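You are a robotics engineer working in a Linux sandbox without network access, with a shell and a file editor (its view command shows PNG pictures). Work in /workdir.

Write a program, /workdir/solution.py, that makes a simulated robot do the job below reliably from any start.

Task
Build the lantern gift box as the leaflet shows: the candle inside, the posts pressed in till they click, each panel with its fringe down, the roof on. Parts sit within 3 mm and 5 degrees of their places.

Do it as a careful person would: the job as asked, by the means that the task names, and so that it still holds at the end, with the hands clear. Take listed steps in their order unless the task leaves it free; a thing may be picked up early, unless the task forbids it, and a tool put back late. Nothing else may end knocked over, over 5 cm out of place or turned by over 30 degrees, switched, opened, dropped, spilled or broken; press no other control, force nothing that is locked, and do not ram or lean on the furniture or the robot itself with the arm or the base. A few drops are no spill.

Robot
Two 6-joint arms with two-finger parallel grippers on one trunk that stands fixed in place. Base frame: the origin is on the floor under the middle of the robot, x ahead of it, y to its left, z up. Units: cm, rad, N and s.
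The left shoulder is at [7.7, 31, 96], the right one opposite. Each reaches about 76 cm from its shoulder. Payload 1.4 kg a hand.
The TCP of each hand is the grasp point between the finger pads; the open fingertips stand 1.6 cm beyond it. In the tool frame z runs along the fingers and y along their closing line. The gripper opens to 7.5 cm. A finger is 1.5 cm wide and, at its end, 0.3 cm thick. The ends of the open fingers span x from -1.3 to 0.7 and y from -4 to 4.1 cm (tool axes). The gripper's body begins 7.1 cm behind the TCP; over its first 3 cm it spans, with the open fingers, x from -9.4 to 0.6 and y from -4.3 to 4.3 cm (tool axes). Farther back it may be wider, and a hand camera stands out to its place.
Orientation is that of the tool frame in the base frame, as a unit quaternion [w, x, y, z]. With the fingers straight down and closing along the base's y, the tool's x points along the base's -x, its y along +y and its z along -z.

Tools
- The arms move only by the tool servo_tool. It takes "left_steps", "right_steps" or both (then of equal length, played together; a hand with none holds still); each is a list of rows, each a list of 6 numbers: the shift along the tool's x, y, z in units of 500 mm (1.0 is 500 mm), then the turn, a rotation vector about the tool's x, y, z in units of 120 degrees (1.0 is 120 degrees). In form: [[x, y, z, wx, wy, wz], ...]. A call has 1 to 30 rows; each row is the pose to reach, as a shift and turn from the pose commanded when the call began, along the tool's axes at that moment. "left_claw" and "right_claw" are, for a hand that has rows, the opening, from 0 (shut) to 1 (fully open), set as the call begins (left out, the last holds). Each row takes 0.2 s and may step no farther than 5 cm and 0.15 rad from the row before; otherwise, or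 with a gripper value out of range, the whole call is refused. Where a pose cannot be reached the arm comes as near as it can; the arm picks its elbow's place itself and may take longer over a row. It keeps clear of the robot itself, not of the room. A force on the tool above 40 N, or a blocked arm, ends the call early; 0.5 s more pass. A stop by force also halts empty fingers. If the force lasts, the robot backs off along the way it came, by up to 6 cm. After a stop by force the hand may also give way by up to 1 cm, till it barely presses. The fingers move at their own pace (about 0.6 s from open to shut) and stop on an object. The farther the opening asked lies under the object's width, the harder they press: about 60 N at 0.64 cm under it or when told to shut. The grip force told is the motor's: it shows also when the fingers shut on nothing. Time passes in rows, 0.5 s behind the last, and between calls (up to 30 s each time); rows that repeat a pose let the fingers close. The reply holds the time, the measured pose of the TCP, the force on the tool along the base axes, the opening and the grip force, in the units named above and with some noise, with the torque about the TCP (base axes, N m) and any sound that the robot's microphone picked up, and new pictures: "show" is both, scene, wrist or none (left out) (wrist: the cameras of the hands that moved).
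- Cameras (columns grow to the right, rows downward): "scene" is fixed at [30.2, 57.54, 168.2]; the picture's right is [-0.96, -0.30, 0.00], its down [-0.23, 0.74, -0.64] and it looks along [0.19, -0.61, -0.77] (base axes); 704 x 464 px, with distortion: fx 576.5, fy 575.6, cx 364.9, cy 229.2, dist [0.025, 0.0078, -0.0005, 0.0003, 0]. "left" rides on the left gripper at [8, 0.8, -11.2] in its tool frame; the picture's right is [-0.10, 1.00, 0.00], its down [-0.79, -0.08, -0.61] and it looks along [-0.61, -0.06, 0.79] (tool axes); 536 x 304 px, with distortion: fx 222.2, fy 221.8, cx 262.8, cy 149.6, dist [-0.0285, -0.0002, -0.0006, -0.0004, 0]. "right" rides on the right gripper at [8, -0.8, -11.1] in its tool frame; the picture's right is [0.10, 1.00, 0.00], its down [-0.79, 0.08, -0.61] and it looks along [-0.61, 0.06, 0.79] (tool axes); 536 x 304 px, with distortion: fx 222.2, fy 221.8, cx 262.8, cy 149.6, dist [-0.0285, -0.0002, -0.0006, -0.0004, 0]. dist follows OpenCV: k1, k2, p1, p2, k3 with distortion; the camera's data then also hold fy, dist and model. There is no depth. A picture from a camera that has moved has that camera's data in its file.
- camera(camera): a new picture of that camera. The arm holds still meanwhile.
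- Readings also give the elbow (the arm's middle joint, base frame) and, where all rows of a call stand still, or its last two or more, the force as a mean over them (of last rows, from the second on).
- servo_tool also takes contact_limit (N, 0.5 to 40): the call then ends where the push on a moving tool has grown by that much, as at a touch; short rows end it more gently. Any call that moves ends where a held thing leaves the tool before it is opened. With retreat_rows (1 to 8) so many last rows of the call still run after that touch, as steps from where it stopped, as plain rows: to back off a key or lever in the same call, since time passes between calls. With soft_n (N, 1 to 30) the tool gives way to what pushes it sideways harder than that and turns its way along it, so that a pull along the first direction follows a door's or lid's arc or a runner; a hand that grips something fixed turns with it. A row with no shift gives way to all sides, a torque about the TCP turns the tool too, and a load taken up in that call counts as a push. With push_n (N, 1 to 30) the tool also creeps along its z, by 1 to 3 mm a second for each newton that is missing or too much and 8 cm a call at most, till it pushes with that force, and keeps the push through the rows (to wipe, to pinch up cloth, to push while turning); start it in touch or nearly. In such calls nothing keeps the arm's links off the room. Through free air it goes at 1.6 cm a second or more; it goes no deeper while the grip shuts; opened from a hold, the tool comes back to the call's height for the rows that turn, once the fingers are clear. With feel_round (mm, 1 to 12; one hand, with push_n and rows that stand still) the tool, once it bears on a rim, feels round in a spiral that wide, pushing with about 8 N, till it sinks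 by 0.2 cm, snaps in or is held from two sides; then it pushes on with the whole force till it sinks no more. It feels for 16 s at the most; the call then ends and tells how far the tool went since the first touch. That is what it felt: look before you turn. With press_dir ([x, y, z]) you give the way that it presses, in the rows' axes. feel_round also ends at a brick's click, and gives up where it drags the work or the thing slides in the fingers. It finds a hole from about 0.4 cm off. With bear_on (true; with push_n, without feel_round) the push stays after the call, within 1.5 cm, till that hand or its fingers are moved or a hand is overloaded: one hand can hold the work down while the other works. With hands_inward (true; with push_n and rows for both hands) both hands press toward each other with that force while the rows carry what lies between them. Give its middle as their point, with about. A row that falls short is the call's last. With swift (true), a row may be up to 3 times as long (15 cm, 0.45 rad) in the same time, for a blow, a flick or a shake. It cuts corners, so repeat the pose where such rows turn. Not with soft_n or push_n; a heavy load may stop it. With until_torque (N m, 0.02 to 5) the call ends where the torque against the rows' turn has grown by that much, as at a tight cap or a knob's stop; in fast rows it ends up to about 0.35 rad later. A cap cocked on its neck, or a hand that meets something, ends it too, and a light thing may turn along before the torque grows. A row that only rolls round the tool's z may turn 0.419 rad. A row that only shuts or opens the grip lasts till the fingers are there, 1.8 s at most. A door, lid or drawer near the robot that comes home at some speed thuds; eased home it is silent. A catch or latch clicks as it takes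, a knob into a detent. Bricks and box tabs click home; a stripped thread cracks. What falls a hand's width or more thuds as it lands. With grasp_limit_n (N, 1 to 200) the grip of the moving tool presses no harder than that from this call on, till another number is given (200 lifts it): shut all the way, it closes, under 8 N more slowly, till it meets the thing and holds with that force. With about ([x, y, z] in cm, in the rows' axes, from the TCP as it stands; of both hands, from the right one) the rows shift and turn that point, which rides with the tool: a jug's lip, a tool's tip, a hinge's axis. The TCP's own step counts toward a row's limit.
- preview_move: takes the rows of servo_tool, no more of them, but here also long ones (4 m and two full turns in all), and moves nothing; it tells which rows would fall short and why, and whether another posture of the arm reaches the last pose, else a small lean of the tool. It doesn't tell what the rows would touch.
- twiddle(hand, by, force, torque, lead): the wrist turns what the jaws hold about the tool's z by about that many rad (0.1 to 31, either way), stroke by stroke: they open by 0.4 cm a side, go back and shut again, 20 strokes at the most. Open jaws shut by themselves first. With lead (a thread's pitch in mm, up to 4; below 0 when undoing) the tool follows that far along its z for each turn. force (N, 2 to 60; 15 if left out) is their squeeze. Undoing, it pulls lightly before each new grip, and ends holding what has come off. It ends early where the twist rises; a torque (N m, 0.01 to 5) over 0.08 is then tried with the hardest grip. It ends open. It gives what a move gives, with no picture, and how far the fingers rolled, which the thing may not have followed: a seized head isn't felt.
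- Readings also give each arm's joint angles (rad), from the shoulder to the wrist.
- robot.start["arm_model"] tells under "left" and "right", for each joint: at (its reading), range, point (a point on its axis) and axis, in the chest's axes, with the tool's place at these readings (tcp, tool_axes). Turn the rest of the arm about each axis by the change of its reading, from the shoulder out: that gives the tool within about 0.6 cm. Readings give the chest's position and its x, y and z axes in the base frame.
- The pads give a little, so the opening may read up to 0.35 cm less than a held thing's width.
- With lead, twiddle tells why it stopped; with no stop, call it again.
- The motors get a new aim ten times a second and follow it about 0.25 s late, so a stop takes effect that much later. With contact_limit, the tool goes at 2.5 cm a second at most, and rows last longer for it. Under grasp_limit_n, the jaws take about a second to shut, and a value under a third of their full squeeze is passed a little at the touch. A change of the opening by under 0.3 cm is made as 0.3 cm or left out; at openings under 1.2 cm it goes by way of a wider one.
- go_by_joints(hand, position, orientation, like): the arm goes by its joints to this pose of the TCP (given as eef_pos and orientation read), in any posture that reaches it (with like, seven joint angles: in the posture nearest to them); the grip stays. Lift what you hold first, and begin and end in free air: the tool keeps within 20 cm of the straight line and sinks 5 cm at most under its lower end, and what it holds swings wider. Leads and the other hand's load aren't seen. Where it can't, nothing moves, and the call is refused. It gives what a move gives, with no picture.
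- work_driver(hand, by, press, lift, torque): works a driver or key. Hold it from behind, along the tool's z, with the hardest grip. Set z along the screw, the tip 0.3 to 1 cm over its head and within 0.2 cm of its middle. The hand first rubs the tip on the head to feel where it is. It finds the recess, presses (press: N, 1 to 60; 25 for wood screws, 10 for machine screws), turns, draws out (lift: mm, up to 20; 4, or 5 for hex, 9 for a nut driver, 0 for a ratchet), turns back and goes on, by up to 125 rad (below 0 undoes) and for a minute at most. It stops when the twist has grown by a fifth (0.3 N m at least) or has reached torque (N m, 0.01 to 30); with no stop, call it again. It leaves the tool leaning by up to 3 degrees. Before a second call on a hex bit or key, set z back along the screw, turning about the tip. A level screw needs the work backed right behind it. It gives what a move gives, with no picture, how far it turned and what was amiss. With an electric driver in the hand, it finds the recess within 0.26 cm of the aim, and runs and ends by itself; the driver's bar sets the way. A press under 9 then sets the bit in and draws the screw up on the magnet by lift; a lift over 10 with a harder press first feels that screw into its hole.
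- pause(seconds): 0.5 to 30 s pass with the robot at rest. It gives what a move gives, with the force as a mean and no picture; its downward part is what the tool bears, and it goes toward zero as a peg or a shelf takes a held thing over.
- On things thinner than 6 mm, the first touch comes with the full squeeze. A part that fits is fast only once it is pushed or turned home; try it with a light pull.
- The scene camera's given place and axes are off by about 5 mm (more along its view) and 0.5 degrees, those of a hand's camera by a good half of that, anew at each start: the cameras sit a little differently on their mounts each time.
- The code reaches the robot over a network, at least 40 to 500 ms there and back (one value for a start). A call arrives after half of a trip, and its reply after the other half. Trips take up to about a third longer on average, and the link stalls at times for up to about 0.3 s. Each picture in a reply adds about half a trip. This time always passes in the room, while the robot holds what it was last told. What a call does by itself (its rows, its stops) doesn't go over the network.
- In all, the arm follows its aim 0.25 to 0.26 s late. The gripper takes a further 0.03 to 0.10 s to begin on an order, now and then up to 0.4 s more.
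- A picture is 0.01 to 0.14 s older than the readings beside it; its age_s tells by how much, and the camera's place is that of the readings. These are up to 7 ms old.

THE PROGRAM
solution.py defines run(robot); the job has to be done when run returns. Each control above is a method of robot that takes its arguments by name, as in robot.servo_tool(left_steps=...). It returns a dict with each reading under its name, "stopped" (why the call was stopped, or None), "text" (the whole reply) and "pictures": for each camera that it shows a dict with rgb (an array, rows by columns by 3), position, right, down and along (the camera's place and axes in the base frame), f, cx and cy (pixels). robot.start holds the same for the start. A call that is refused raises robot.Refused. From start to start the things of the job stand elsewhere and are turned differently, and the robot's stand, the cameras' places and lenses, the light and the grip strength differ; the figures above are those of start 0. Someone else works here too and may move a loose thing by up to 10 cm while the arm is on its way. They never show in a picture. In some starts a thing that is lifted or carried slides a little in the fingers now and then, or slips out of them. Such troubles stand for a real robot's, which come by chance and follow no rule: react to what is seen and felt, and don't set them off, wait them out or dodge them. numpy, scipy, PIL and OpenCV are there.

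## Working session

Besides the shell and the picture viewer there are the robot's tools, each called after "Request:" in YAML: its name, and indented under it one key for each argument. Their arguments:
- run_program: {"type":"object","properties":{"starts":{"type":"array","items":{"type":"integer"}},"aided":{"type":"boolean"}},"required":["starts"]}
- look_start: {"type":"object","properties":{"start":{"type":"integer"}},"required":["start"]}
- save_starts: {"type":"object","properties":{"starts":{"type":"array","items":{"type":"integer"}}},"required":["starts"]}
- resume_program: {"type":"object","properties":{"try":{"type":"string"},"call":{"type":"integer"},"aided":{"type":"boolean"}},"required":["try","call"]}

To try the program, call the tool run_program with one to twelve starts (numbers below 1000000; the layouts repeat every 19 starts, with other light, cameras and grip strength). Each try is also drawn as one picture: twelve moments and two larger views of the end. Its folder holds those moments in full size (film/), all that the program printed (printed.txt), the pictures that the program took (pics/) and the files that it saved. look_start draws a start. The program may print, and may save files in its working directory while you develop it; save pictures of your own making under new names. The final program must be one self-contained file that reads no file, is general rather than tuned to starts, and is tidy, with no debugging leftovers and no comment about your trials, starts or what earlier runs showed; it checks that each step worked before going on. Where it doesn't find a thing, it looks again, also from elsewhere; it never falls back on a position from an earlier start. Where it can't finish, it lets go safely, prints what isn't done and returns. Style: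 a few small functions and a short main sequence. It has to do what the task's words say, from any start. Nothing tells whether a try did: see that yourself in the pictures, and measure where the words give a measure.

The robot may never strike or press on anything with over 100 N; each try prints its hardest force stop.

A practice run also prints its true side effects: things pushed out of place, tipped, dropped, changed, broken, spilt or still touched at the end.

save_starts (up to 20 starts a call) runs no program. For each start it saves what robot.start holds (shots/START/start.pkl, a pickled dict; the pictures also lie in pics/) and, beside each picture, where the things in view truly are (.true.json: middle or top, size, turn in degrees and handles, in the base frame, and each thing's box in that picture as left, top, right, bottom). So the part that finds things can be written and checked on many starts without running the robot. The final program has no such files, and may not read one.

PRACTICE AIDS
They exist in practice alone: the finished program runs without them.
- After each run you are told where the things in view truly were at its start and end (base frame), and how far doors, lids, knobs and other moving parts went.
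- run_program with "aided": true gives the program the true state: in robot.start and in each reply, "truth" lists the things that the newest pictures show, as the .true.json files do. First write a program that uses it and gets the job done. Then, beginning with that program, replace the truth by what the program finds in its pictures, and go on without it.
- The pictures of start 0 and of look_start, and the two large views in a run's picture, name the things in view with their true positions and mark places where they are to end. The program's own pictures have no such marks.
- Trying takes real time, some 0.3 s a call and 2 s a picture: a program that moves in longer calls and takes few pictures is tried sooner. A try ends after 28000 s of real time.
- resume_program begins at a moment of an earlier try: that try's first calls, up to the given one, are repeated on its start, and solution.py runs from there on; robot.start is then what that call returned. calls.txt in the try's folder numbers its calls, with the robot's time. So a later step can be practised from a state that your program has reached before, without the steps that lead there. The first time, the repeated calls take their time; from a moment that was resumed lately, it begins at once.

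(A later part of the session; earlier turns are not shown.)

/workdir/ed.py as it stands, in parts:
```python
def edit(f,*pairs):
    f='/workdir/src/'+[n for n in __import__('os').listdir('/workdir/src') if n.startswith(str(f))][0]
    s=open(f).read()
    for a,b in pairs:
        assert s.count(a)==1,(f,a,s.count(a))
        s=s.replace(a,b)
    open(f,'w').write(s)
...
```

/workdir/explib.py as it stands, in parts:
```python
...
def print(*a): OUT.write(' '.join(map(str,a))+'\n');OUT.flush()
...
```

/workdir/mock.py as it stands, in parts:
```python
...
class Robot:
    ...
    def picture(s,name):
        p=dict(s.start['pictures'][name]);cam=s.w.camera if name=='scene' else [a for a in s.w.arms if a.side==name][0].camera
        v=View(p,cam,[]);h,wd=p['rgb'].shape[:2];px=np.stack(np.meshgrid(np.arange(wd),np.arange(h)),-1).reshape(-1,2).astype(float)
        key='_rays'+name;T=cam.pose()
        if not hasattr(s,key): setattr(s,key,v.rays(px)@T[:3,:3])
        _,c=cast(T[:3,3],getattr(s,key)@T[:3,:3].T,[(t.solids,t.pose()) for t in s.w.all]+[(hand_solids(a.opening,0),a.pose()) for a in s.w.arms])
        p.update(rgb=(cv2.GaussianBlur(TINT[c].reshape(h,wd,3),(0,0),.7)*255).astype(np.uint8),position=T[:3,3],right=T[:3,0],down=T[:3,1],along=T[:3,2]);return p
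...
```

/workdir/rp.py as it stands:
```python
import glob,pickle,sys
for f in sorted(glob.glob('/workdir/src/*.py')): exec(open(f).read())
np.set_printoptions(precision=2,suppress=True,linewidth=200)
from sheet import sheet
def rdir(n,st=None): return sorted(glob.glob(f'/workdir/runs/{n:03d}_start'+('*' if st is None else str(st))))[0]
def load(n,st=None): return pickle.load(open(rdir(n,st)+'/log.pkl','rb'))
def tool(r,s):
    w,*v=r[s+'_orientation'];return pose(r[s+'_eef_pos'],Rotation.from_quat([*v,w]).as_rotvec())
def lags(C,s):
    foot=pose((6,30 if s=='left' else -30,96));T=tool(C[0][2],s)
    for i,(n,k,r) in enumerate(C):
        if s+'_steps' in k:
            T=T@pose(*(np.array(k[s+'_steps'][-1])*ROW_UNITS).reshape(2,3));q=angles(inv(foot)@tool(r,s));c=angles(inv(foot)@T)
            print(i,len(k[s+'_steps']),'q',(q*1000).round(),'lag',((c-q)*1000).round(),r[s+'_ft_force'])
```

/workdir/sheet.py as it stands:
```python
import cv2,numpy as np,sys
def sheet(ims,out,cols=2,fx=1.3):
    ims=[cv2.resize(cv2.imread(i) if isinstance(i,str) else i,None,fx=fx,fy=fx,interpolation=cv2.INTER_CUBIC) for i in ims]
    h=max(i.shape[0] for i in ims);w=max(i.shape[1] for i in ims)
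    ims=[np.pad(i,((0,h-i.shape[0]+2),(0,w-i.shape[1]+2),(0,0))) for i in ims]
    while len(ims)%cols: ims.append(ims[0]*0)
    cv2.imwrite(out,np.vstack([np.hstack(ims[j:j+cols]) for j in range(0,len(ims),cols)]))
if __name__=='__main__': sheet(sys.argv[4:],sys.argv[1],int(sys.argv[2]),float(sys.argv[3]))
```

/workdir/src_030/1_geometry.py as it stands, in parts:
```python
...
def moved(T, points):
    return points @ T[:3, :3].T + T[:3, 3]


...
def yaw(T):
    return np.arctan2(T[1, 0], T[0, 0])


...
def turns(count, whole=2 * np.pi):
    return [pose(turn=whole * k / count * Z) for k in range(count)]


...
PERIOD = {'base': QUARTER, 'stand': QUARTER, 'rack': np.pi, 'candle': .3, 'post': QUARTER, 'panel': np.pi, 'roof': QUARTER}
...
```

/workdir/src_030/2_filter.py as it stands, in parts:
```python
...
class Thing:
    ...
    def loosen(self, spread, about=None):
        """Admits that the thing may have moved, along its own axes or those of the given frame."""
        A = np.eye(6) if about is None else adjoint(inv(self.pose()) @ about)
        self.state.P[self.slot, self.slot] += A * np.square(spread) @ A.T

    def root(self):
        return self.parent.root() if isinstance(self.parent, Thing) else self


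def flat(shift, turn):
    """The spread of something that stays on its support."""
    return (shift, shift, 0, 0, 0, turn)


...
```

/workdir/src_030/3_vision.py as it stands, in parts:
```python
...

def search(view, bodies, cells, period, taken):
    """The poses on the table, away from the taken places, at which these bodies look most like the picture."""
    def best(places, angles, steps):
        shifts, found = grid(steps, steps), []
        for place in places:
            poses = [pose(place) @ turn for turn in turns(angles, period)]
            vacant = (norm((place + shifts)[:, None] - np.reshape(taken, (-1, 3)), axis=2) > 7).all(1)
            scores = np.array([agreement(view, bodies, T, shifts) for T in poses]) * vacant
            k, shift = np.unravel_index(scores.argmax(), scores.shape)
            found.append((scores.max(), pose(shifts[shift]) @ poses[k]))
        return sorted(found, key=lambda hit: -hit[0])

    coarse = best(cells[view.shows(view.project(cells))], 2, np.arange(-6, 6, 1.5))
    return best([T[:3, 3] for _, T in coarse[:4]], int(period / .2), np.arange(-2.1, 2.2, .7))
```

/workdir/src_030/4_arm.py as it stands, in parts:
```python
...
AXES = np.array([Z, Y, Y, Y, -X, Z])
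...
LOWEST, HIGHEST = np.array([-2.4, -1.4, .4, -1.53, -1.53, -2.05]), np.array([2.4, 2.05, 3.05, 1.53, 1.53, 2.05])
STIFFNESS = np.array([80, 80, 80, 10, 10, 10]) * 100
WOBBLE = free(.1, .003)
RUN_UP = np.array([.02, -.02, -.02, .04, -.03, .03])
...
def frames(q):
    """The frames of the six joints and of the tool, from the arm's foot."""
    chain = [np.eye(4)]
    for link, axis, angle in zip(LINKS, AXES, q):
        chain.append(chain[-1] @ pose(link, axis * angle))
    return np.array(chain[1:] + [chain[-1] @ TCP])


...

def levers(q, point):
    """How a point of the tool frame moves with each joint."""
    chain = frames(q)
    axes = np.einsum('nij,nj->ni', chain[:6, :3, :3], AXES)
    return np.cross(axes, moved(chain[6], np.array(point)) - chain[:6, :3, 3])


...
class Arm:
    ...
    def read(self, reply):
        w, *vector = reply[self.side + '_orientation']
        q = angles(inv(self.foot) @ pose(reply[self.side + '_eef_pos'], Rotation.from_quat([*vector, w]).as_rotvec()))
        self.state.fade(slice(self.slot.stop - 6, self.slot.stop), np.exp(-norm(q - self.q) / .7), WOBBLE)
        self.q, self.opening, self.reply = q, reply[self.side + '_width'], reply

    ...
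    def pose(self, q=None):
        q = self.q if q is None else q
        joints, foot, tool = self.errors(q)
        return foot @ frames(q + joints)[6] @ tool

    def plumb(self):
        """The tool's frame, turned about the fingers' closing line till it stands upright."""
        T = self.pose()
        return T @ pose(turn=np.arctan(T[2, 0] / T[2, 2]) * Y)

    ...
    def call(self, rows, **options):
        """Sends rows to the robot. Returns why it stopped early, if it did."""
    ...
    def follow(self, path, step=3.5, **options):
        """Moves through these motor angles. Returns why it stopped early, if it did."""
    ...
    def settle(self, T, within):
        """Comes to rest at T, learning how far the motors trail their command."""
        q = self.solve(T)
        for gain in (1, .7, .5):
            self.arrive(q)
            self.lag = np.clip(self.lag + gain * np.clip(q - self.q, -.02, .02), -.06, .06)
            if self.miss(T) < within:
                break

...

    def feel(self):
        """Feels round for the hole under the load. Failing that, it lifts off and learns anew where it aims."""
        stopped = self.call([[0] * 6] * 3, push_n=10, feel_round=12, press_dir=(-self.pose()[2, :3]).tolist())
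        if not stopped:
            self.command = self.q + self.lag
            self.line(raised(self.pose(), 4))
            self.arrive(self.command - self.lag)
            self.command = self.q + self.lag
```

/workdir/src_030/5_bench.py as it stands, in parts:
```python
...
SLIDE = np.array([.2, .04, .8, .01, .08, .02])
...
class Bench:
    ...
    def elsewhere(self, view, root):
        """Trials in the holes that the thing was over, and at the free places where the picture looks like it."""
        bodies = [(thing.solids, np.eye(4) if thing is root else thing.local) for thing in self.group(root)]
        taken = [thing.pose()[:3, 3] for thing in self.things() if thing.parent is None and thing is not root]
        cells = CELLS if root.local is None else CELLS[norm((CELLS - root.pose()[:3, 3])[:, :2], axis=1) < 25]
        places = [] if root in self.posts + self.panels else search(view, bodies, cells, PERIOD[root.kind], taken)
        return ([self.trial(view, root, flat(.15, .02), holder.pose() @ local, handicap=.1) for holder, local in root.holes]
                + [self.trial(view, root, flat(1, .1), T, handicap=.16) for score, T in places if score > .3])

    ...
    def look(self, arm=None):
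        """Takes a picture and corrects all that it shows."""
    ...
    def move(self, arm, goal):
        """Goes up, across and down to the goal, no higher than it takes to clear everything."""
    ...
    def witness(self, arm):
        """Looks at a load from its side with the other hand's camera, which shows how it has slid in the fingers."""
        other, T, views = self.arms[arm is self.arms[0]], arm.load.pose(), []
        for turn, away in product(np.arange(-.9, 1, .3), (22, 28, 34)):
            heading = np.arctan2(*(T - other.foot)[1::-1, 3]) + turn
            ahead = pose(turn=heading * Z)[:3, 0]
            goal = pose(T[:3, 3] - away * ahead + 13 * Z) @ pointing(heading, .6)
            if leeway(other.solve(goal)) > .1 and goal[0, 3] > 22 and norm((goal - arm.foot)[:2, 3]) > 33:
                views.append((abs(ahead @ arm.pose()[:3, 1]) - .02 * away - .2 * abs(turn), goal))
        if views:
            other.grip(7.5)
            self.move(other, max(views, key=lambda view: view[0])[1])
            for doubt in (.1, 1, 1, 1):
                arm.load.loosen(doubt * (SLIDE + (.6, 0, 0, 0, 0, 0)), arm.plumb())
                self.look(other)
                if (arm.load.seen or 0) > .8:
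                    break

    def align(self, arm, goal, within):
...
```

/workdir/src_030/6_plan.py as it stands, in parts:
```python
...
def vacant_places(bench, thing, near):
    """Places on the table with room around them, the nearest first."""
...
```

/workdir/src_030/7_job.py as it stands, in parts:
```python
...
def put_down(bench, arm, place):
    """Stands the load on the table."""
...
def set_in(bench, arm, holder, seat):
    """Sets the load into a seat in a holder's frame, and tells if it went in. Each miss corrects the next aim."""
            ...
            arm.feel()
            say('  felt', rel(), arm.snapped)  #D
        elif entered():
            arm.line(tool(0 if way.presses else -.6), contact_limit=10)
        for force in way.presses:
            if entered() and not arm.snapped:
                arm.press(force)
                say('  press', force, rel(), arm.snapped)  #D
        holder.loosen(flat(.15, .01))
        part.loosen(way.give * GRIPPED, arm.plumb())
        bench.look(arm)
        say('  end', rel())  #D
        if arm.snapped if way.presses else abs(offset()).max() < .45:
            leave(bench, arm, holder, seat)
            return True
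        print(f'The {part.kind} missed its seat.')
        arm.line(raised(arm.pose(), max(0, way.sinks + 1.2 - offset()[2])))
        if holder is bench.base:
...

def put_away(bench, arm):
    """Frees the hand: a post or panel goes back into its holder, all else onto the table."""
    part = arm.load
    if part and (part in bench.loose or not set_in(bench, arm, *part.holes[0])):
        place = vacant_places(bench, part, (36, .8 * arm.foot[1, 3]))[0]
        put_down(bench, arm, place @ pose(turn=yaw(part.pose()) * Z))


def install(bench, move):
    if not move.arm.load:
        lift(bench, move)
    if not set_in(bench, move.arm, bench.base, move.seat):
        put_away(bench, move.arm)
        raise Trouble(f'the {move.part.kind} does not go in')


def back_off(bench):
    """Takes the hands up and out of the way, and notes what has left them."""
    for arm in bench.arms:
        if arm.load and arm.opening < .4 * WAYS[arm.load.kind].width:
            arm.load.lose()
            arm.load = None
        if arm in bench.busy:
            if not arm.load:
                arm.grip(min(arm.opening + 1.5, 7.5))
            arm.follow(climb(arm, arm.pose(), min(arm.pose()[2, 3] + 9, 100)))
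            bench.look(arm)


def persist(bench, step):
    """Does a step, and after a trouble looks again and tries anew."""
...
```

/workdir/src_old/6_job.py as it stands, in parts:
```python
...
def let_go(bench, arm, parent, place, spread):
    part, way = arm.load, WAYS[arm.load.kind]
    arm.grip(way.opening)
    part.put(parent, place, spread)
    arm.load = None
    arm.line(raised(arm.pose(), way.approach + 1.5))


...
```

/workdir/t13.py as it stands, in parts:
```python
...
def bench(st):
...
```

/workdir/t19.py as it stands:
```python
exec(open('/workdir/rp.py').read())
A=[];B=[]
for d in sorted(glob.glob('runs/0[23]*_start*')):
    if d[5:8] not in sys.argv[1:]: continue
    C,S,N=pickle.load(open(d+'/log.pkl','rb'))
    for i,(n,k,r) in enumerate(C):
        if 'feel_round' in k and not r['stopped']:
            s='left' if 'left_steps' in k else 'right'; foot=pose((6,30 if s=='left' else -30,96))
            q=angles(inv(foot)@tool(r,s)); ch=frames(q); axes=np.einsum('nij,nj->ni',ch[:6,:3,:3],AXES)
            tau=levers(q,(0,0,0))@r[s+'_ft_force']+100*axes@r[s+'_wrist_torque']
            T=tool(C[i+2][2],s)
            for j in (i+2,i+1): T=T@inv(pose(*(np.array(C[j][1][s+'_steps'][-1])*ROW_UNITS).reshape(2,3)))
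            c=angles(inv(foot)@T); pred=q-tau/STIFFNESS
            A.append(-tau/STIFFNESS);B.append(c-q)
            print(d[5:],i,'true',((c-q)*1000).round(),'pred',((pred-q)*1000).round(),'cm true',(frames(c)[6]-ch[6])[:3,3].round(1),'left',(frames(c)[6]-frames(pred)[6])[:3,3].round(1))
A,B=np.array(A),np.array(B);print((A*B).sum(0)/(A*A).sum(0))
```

```bash
cd /workdir && sed -e 's/pred=q-tau\/STIFFNESS/pred=q-tau\/np.array([7000,7000,7000,1800,1800,1800])/' -e "s/'true',((c-q)\*1000).round(),'pred',((pred-q)\*1000).round()/'res',((c-pred)*1000).round()/" t19.py > t19b.py && python3 t19b.py 021 027 028 030 | cut -c1-200
cat > t20.py <<'E'
exec(open('/workdir/rp.py').read())
# stiffness from calls in which a panel or post bears on something, with a known command
A=[];B=[]
for d in sorted(glob.glob('runs/0[23]*_start*')):
    if d[5:8] not in sys.argv[1:] or d.endswith('180'): continue
    C,S,N=pickle.load(open(d+'/log.pkl','rb'))
    for i in N:
        n,k,r=C[i]
        if 'show' not in k: continue
        s='left' if 'left_steps' in k else 'right'; q,c,l,o,_=pickle.loads(N[i])['arms'][s=='right']
        ch=frames(q); axes=np.einsum('nij,nj->ni',ch[:6,:3,:3],AXES)
        if norm(r[s+'_ft_force'])>4:
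            A.append(-(levers(q,(0,0,0))@r[s+'_ft_force']+100*axes@r[s+'_wrist_torque']));B.append(c-q)
A,B=np.array(A),np.array(B);K=(A*A).sum(0)/(A*B).sum(0);print(len(A),K,(B-A/K).std(0)*1000,B.std(0)*1000)
E
python3 t20.py 027 028 030
```

```text
021_start107 162 res [ 1.  8. -2. -3. 17. -6.] cm true [ 0.6  0.6 -0.8] left [-0.1  0.3 -0.1]
021_start108 196 res [ 5. -5. -1. -2. -7.  7.] cm true [-1.   0.4 -1.1] left [0.  0.2 0.2]
021_start97 114 res [ 0.  5.  7. 29. -7. 13.] cm true [-0.9  1.1 -1.3] left [-1.1 -0.  -0.4]
027_start116 208 res [10. -6.  5. 14. 12. 13.] cm true [-1.2  0.3 -3.2] left [-0.9 -0.1  0.1]
027_start117 103 res [ 1.  1.  6. -5.  9.  3.] cm true [ 0.9  0.9 -1.9] left [-0.2  0.1 -0.2]
027_start117 144 res [ -1.   4.   6. -25.  -2.   9.] cm true [ 0.8  1.1 -1.7] left [ 0.2  0.2 -0.2]
027_start117 190 res [ -0.  -5.  -4. -37.  10.  -5.] cm true [ 0.8  0.9 -1.1] left [0.7 0.9 0.4]
027_start133 108 res [  5.  -5. -10.   8.   4.   3.] cm true [-0.6  1.2 -2.6] left [-0.1  0.3  0.5]
027_start135 163 res [ 1. -4.  3. 20. -5.  8.] cm true [-0.8  1.  -1.3] left [-0.6  0.1 -0. ]
027_start146 146 res [-0. -3.  4. -7.  2.  8.] cm true [-1.1  0.2 -2.7] left [-0.   0.1  0.1]
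028_start165 156 res [ 2. -1.  2. -1.  3. 19.] cm true [-0.8  1.2 -1.7] left [-0.2  0.  -0. ]
028_start168 165 res [ 4.  2.  7. 33. 12. 15.] cm true [-1.2  0.2 -1.4] left [-1.1 -0.6 -0.2]
028_start169 91 res [ 3. -1. -1. 10. 13. 11.] cm true [-0.8  1.4 -2.5] left [-0.5  0.1  0.1]
028_start169 131 res [-2.  4.  7. 46.  5. 10.] cm true [-0.7  1.  -2. ] left [-1.1 -0.8 -0.4]
030_start172 155 res [  9.   3.   6. -14.  15.   8.] cm true [ 0.9  0.9 -1.2] left [-0.4  0.5 -0.2]
030_start178 135 res [  4.  -5.   3.  -6. -12.   1.] cm true [-1.   1.2 -2. ] left [ 0.1 -0.1  0.1]
030_start178 236 res [ 9. -5. -5. 18. 14. 12.] cm true [-0.7  2.4 -2.2] left [0.4 0.4 0.1]
030_start178 265 res [ 2. -3.  7. 36. -6.  1.] cm true [-1.8  2.9 -3. ] left [-0.7  0.7 -0.3]
030_start185 234 res [ 3.  5.  5. -9.  9. -2.] cm true [ 0.7  1.  -1.7] left [-0.2  0.1 -0.3]
030_start185 254 res [-3. 14.  9. -8.  1. -8.] cm true [ 0.6  0.8 -1.7] left [-0.1 -0.3 -0.8]
[1.28 1.12 1.22 0.55 0.57 0.66]
185 [35419.93 11055.42 10386.44 -9375.28 11355.17  4596.14] [ 3.95  9.48  7.82 11.16  5.6   4.9 ] [ 3.98 11.16  9.72 10.16  5.7   5.03]
```

```bash
cd /workdir && cat > p1.py <<'E'
from ed import *
edit(5,('''            for doubt in (.1, 1, 1, 1):
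                arm.load.loosen(doubt * (SLIDE + (.6, 0, 0, 0, 0, 0)), arm.plumb())
                self.look(other)
                if (arm.load.seen or 0) > .8:
                    break
''','''            before = self.state.x.copy(), self.state.P.copy()
            for doubt in (.1, 1, 1, 1):
                arm.load.loosen(doubt * (SLIDE + (.6, 0, 0, 0, 0, 0)), arm.plumb())
                self.look(other)
                if (arm.load.seen or 0) > .8:
                    return
            self.state.x, self.state.P = before
'''),
('''"""Looks at a load from its side with the other hand's camera, which shows how it has slid in the fingers."""''',
 '''"""Looks with the other hand's camera how a load has slid in the fingers. Only a clear view is believed."""'''),
('''        places = [] if root in self.posts + self.panels else search(view, bodies, cells, PERIOD[root.kind], taken)
''','''        heading = 0 if root.local is None else yaw(root.pose())
        places = [] if root in self.posts + self.panels else search(view, bodies, cells, heading, PERIOD[root.kind], taken)
'''))
edit(3,('''def search(view, bodies, cells, period, taken):
    """The poses on the table, away from the taken places, at which these bodies look most like the picture."""''',
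'''def search(view, bodies, cells, heading, period, taken):
    """The poses near a heading, away from the taken places, at which these bodies look most like the picture."""'''),
('''poses = [pose(place) @ turn for turn in turns(angles, period)]''','''poses = [pose(place, (heading - period / 2) * Z) @ turn for turn in turns(angles, period)]'''))
edit(4,('''            self.lag = np.clip(self.lag + gain * np.clip(q - self.q, -.02, .02), -.06, .06)
''','''            self.lag = self.lag + gain * np.clip(q - self.q, -.02, .02)
            if abs(self.lag).max() > FRICTION:
                self.command, self.lag = self.command - self.lag, np.zeros(6)
'''),
('''"""Comes to rest at T, learning how far the motors trail their command."""''',
 '''"""Comes to rest at T, learning how far the motors trail. More than friction explains is an error of the command."""'''),
('''STIFFNESS = np.array([80, 80, 80, 10, 10, 10]) * 100
''','''STIFFNESS, PLAY, FRICTION = np.repeat([8000, 1000], 3), np.repeat([1 / 7000, 1 / 1800], 3), .032
'''),
('''def levers(q, point):
    """How a point of the tool frame moves with each joint."""
    chain = frames(q)
    axes = np.einsum('nij,nj->ni', chain[:6, :3, :3], AXES)
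    return np.cross(axes, moved(chain[6], np.array(point)) - chain[:6, :3, 3])
''','''def levers(q, point):
    """How a point of the tool frame shifts and turns with each joint."""
    chain = frames(q)
    axes = np.einsum('nij,nj->ni', chain[:6, :3, :3], AXES)
    return np.c_[np.cross(axes, moved(chain[6], np.array(point)) - chain[:6, :3, 3]), axes]
'''))
s=open('src/4_arm.py').read()
i=s.index('    def feel(self):')
s=s[:i]+'''    def feel(self):
        """Feels round for the hole under the load. If that ends with the push still on, the push is taken off."""
        if not self.call([[0] * 6] * 3, push_n=10, feel_round=12, press_dir=(-self.pose()[2, :3]).tolist()):
            push = np.r_[self.reply[self.side + '_ft_force'], 100 * np.array(self.reply[self.side + '_wrist_torque'])]
            self.command = self.q - PLAY * (levers(self.q, 0 * Z) @ push)
            self.follow([self.q] * 2)
'''
open('src/4_arm.py','w').write(s)
edit(7,('''        holder.loosen(flat(.15, .01))
''','''        if arm.snapped:
            holder.local = pose((part.pose() - holder.pose() @ seat)[:3, 3] * (1, 1, 0)) @ holder.local
        holder.loosen(flat(.15, .01))
'''),
('''def put_away(bench, arm):
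    """Frees the hand: a post or panel goes back into its holder, all else onto the table."""
    part = arm.load
    if part and (part in bench.loose or not set_in(bench, arm, *part.holes[0])):
        place = vacant_places(bench, part, (36, .8 * arm.foot[1, 3]))[0]
        put_down(bench, arm, place @ pose(turn=yaw(part.pose()) * Z))
''','''def put_aside(bench, arm):
    place = vacant_places(bench, arm.load, (36, .8 * arm.foot[1, 3]))[0]
    put_down(bench, arm, place @ pose(turn=yaw(arm.load.pose()) * Z))


def put_back(bench, arm):
    """A post or panel goes back into its holder, or else stays in the hand. All else goes onto the table."""
    if arm.load in bench.loose:
        put_aside(bench, arm)
    else:
        set_in(bench, arm, *arm.load.holes[0])
'''),
('''        put_away(bench, move.arm)
''','''        put_back(bench, move.arm)
'''),
('''    for arm in bench.arms:
        with suppress(Trouble, robot.Refused):
            persist(bench, lambda: put_away(bench, arm))
''','''    for arm, let_go in product(bench.arms, (put_back, put_aside)):
        with suppress(Trouble, robot.Refused):
            persist(bench, lambda: arm.load and let_go(bench, arm))
'''))
E
python3 p1.py && grep -n "levers(" src/*.py | cut -c1-150; grep -n "feel\|ft_force\|wrist_torque" mock.py | cut -c1-160; cat mk.sh
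```

```text
src/4_arm.py:38:def levers(q, point):
src/4_arm.py:53:    return q - force * levers(q, point)[:, 2] / STIFFNESS
src/4_arm.py:109:        return offset + flex * levers(q, HAND_MIDDLE)[:, 2], self.foot @ pose(foot[:3], foot[3:]), pose(tool[:3], tool[3:])
src/4_arm.py:130:        J[:, flex] = J[:, offset] * levers(self.q, HAND_MIDDLE)[:, 2]
src/4_arm.py:206:            self.command = self.q - PLAY * (levers(self.q, 0 * Z) @ push)
56:                if 'feel_round' in k: a.q=a.solve(raised(T,S[2,3]-P[2,3]));s.cmd[a.side]=a.pose();r['heard']='snap'
#!/bin/bash
# mk.sh [experiment.py] : builds solution.py with the debug wrapper; mk.sh final : without
cd /workdir
if [ "$1" = final ]; then cat src/*.py | grep -v '#D$' > solution.py; else cat src/*.py $1 dbg.py > solution.py; fi
```

```bash
cd /workdir && sed -n 38,66p mock.py | cut -c1-200; ./mk.sh && time python3 mock.py 4 | tail -5
```

```text
        claw=k.get(a.side+'_claw')
        if claw is not None:
            assert 0<=claw<=1
            if a.load and claw: s.release(a)
            a.opening=claw*7.5
            if not claw:
                for t in w.all:
                    if t.kind in WAYS and (norm(moved(t.pose(),WAYS[t.kind].grip*Z)-a.pose()[:3,3])<(1.5 if t.kind!='base' else 5.5)) and not a.load and (t.kind!='base' or a.pose()[2,3]<78.5):
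                        s.holder=t.parent if t.parent is not w.base else None;t.put(a,inv(a.pose())@t.pose(),free(0,0));a.load=t;a.opening=WAYS[t.kind].width;s.z0=t.pose()[2,3]
                        s.count[t.kind]=s.count.get(t.kind,0)+1;s.since=s.n
        c0=s.cmd[a.side]
        for row in rows:
            s.cmd[a.side]=T=c0@pose(row[:3],row[3:]);before=a.load and a.load.pose();a.q=a.solve(T)
            if a.load:
                P=a.load.pose()
                if s.holder and P[2,3]<s.z0+.5 and norm((P-before)[:2,3])>.15: s.holder.local=pose((P-before)[:3,3]*(1,1,0))@s.holder.local
                if P[2,3]>s.z0+2: s.holder=None
                h,S=s.seat(a.load,P);S=h.pose()@S if h else S
                if 'feel_round' in k: a.q=a.solve(raised(T,S[2,3]-P[2,3]));s.cmd[a.side]=a.pose();r['heard']='snap'
                elif P[2,3]<S[2,3]:
                    a.q=a.solve(raised(T,S[2,3]-P[2,3]))
                    if a.load.kind=='post' and P[2,3]<S[2,3]-.5: r['heard']='snap'
        for e in EV:
            if e[0]=='drop' and a.load and a.load.kind==e[1] and s.count[e[1]]==int(e[2]) and s.n==s.since+int(e[3]):
                s.release(a);a.opening=0;r['stopped']='the held thing left the tool; the commanded pose is now the measured one';s.cmd[a.side]=a.pose()
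            if e[0]=='move' and s.n==int(e[2]): t=getattr(w,e[1]);t.local=pose((float(e[3]),float(e[4]),0))@t.local
        T=a.pose();q=Rotation.from_matrix(T[:3,:3]).as_quat();new={a.side+'_eef_pos':T[:3,3],a.side+'_orientation':[q[3],*q[:3]],a.side+'_width':a.opening};s.r.update(new);r.update(new)
        if show: r['pictures']={a.side:s.picture(a.side)}
        return r
16 base l15 carry|35 candle l5 install|55 post r15 install|79 post r15 install|100 post r20 install|121 post r25 install|142 panel l10 install|165 panel l10 install|185 panel l15 install|205 panel l15 install|225 roof r10 install|
The lantern is built.
4 [] installed 10 calls 250
real	0m54.482s
user	1m27.608s
sys	0m0.790s
```

```bash
cd /workdir && sed -i "s/s.cmd\[a.side\]=a.pose();r\['heard'\]='snap'$/s.cmd[a.side]=a.pose();r['heard']='snap';r['stopped']='it sank; the commanded pose is now the measured one'/" mock.py && (python3 mock.py 7 move:stand:100:3:4 | tail -3 | cut -c1-300) && cat brief.sh && cat ok.py | head -20
```

```text
16 base r10 carry|33 candle l20 install|56 post l25 drag|69 post l15 install|90 post l15 install|114 post l25 install|136 post l20 drag|149 post l25 install|170 panel l10 install|190 panel l10 install|210 panel l15 install|230 panel l15 install|250 roof r10 install|
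The lantern is built.
7 [['move', 'stand', '100', '3', '4']] installed 10 calls 275
#!/bin/bash
# brief.sh run : one line per part
for d in /workdir/runs/*${1}_start${2:-*}; do echo "== $(basename $d)"; awk '/^PLAN/{if(l)print l; l=$2" "$4" "substr($5,1,1)$8($9=="install"?"":" "$9)":"} /hover/{l=l" H"} /felt/{l=l"f"} /press/{l=l"p"} /left at/{l=l" "$NF} /TROUBLE|Error|^calls|held thing|passed its/{if(l)print l; l=""; print substr($0,1,110)} END{print l}' $d/out.txt | paste -sd'|' ; done
# ok.py RUN : from the truth of an aided run, every part's last seen place in the base's frame
exec(open('rp.py').read())
for d in sorted(glob.glob(f'runs/{int(sys.argv[1]):03d}_start*')):
    C=pickle.load(open(d+'/log.pkl','rb'))[0];seen={};hold={}
    for n,k,r in C:
        T=r.get('truth') or [];T=T.get('things',[]) if isinstance(T,dict) else T
        B=[t for t in T if t['name']=='lantern base']
        for t in T:
            if t['name'] in('panel rack','post stand'): hold.setdefault(t['name'],[t,t])[1]=t
            if B and t['name'] in('lantern post','lantern panel','battery candle','lantern roof'):
                p=moved(inv(pose(B[0]['centre'],Z*np.radians(B[0]['yaw']))),np.array(t['centre']));cell=(p[:2]/4.6).round()
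                if abs(p[:2]).max()<5.5 and p[2]<dict(post=6.5,panel=7,candle=4.5,roof=15)[t['name'].split()[1]]:
                    seen[t['name'].split()[1],*cell]=(norm(np.r_[p[:2]-cell*4.6,p[2]-dict(post=5.5,panel=6,candle=3.3,roof=13.9)[t['name'].split()[1]]]),t['tilt'])
    print(d[5:],len(seen),'worst %.2f cm tilt %d'%tuple(np.max(list(seen.values()),0)),*['%s %.1fcm %d°'%(k[6:] if k[1]=='a' else k[5:],norm(np.subtract(a['centre'],b['centre'])),b['yaw']-a['yaw']) for k,(a,b) in hold.items()])
```

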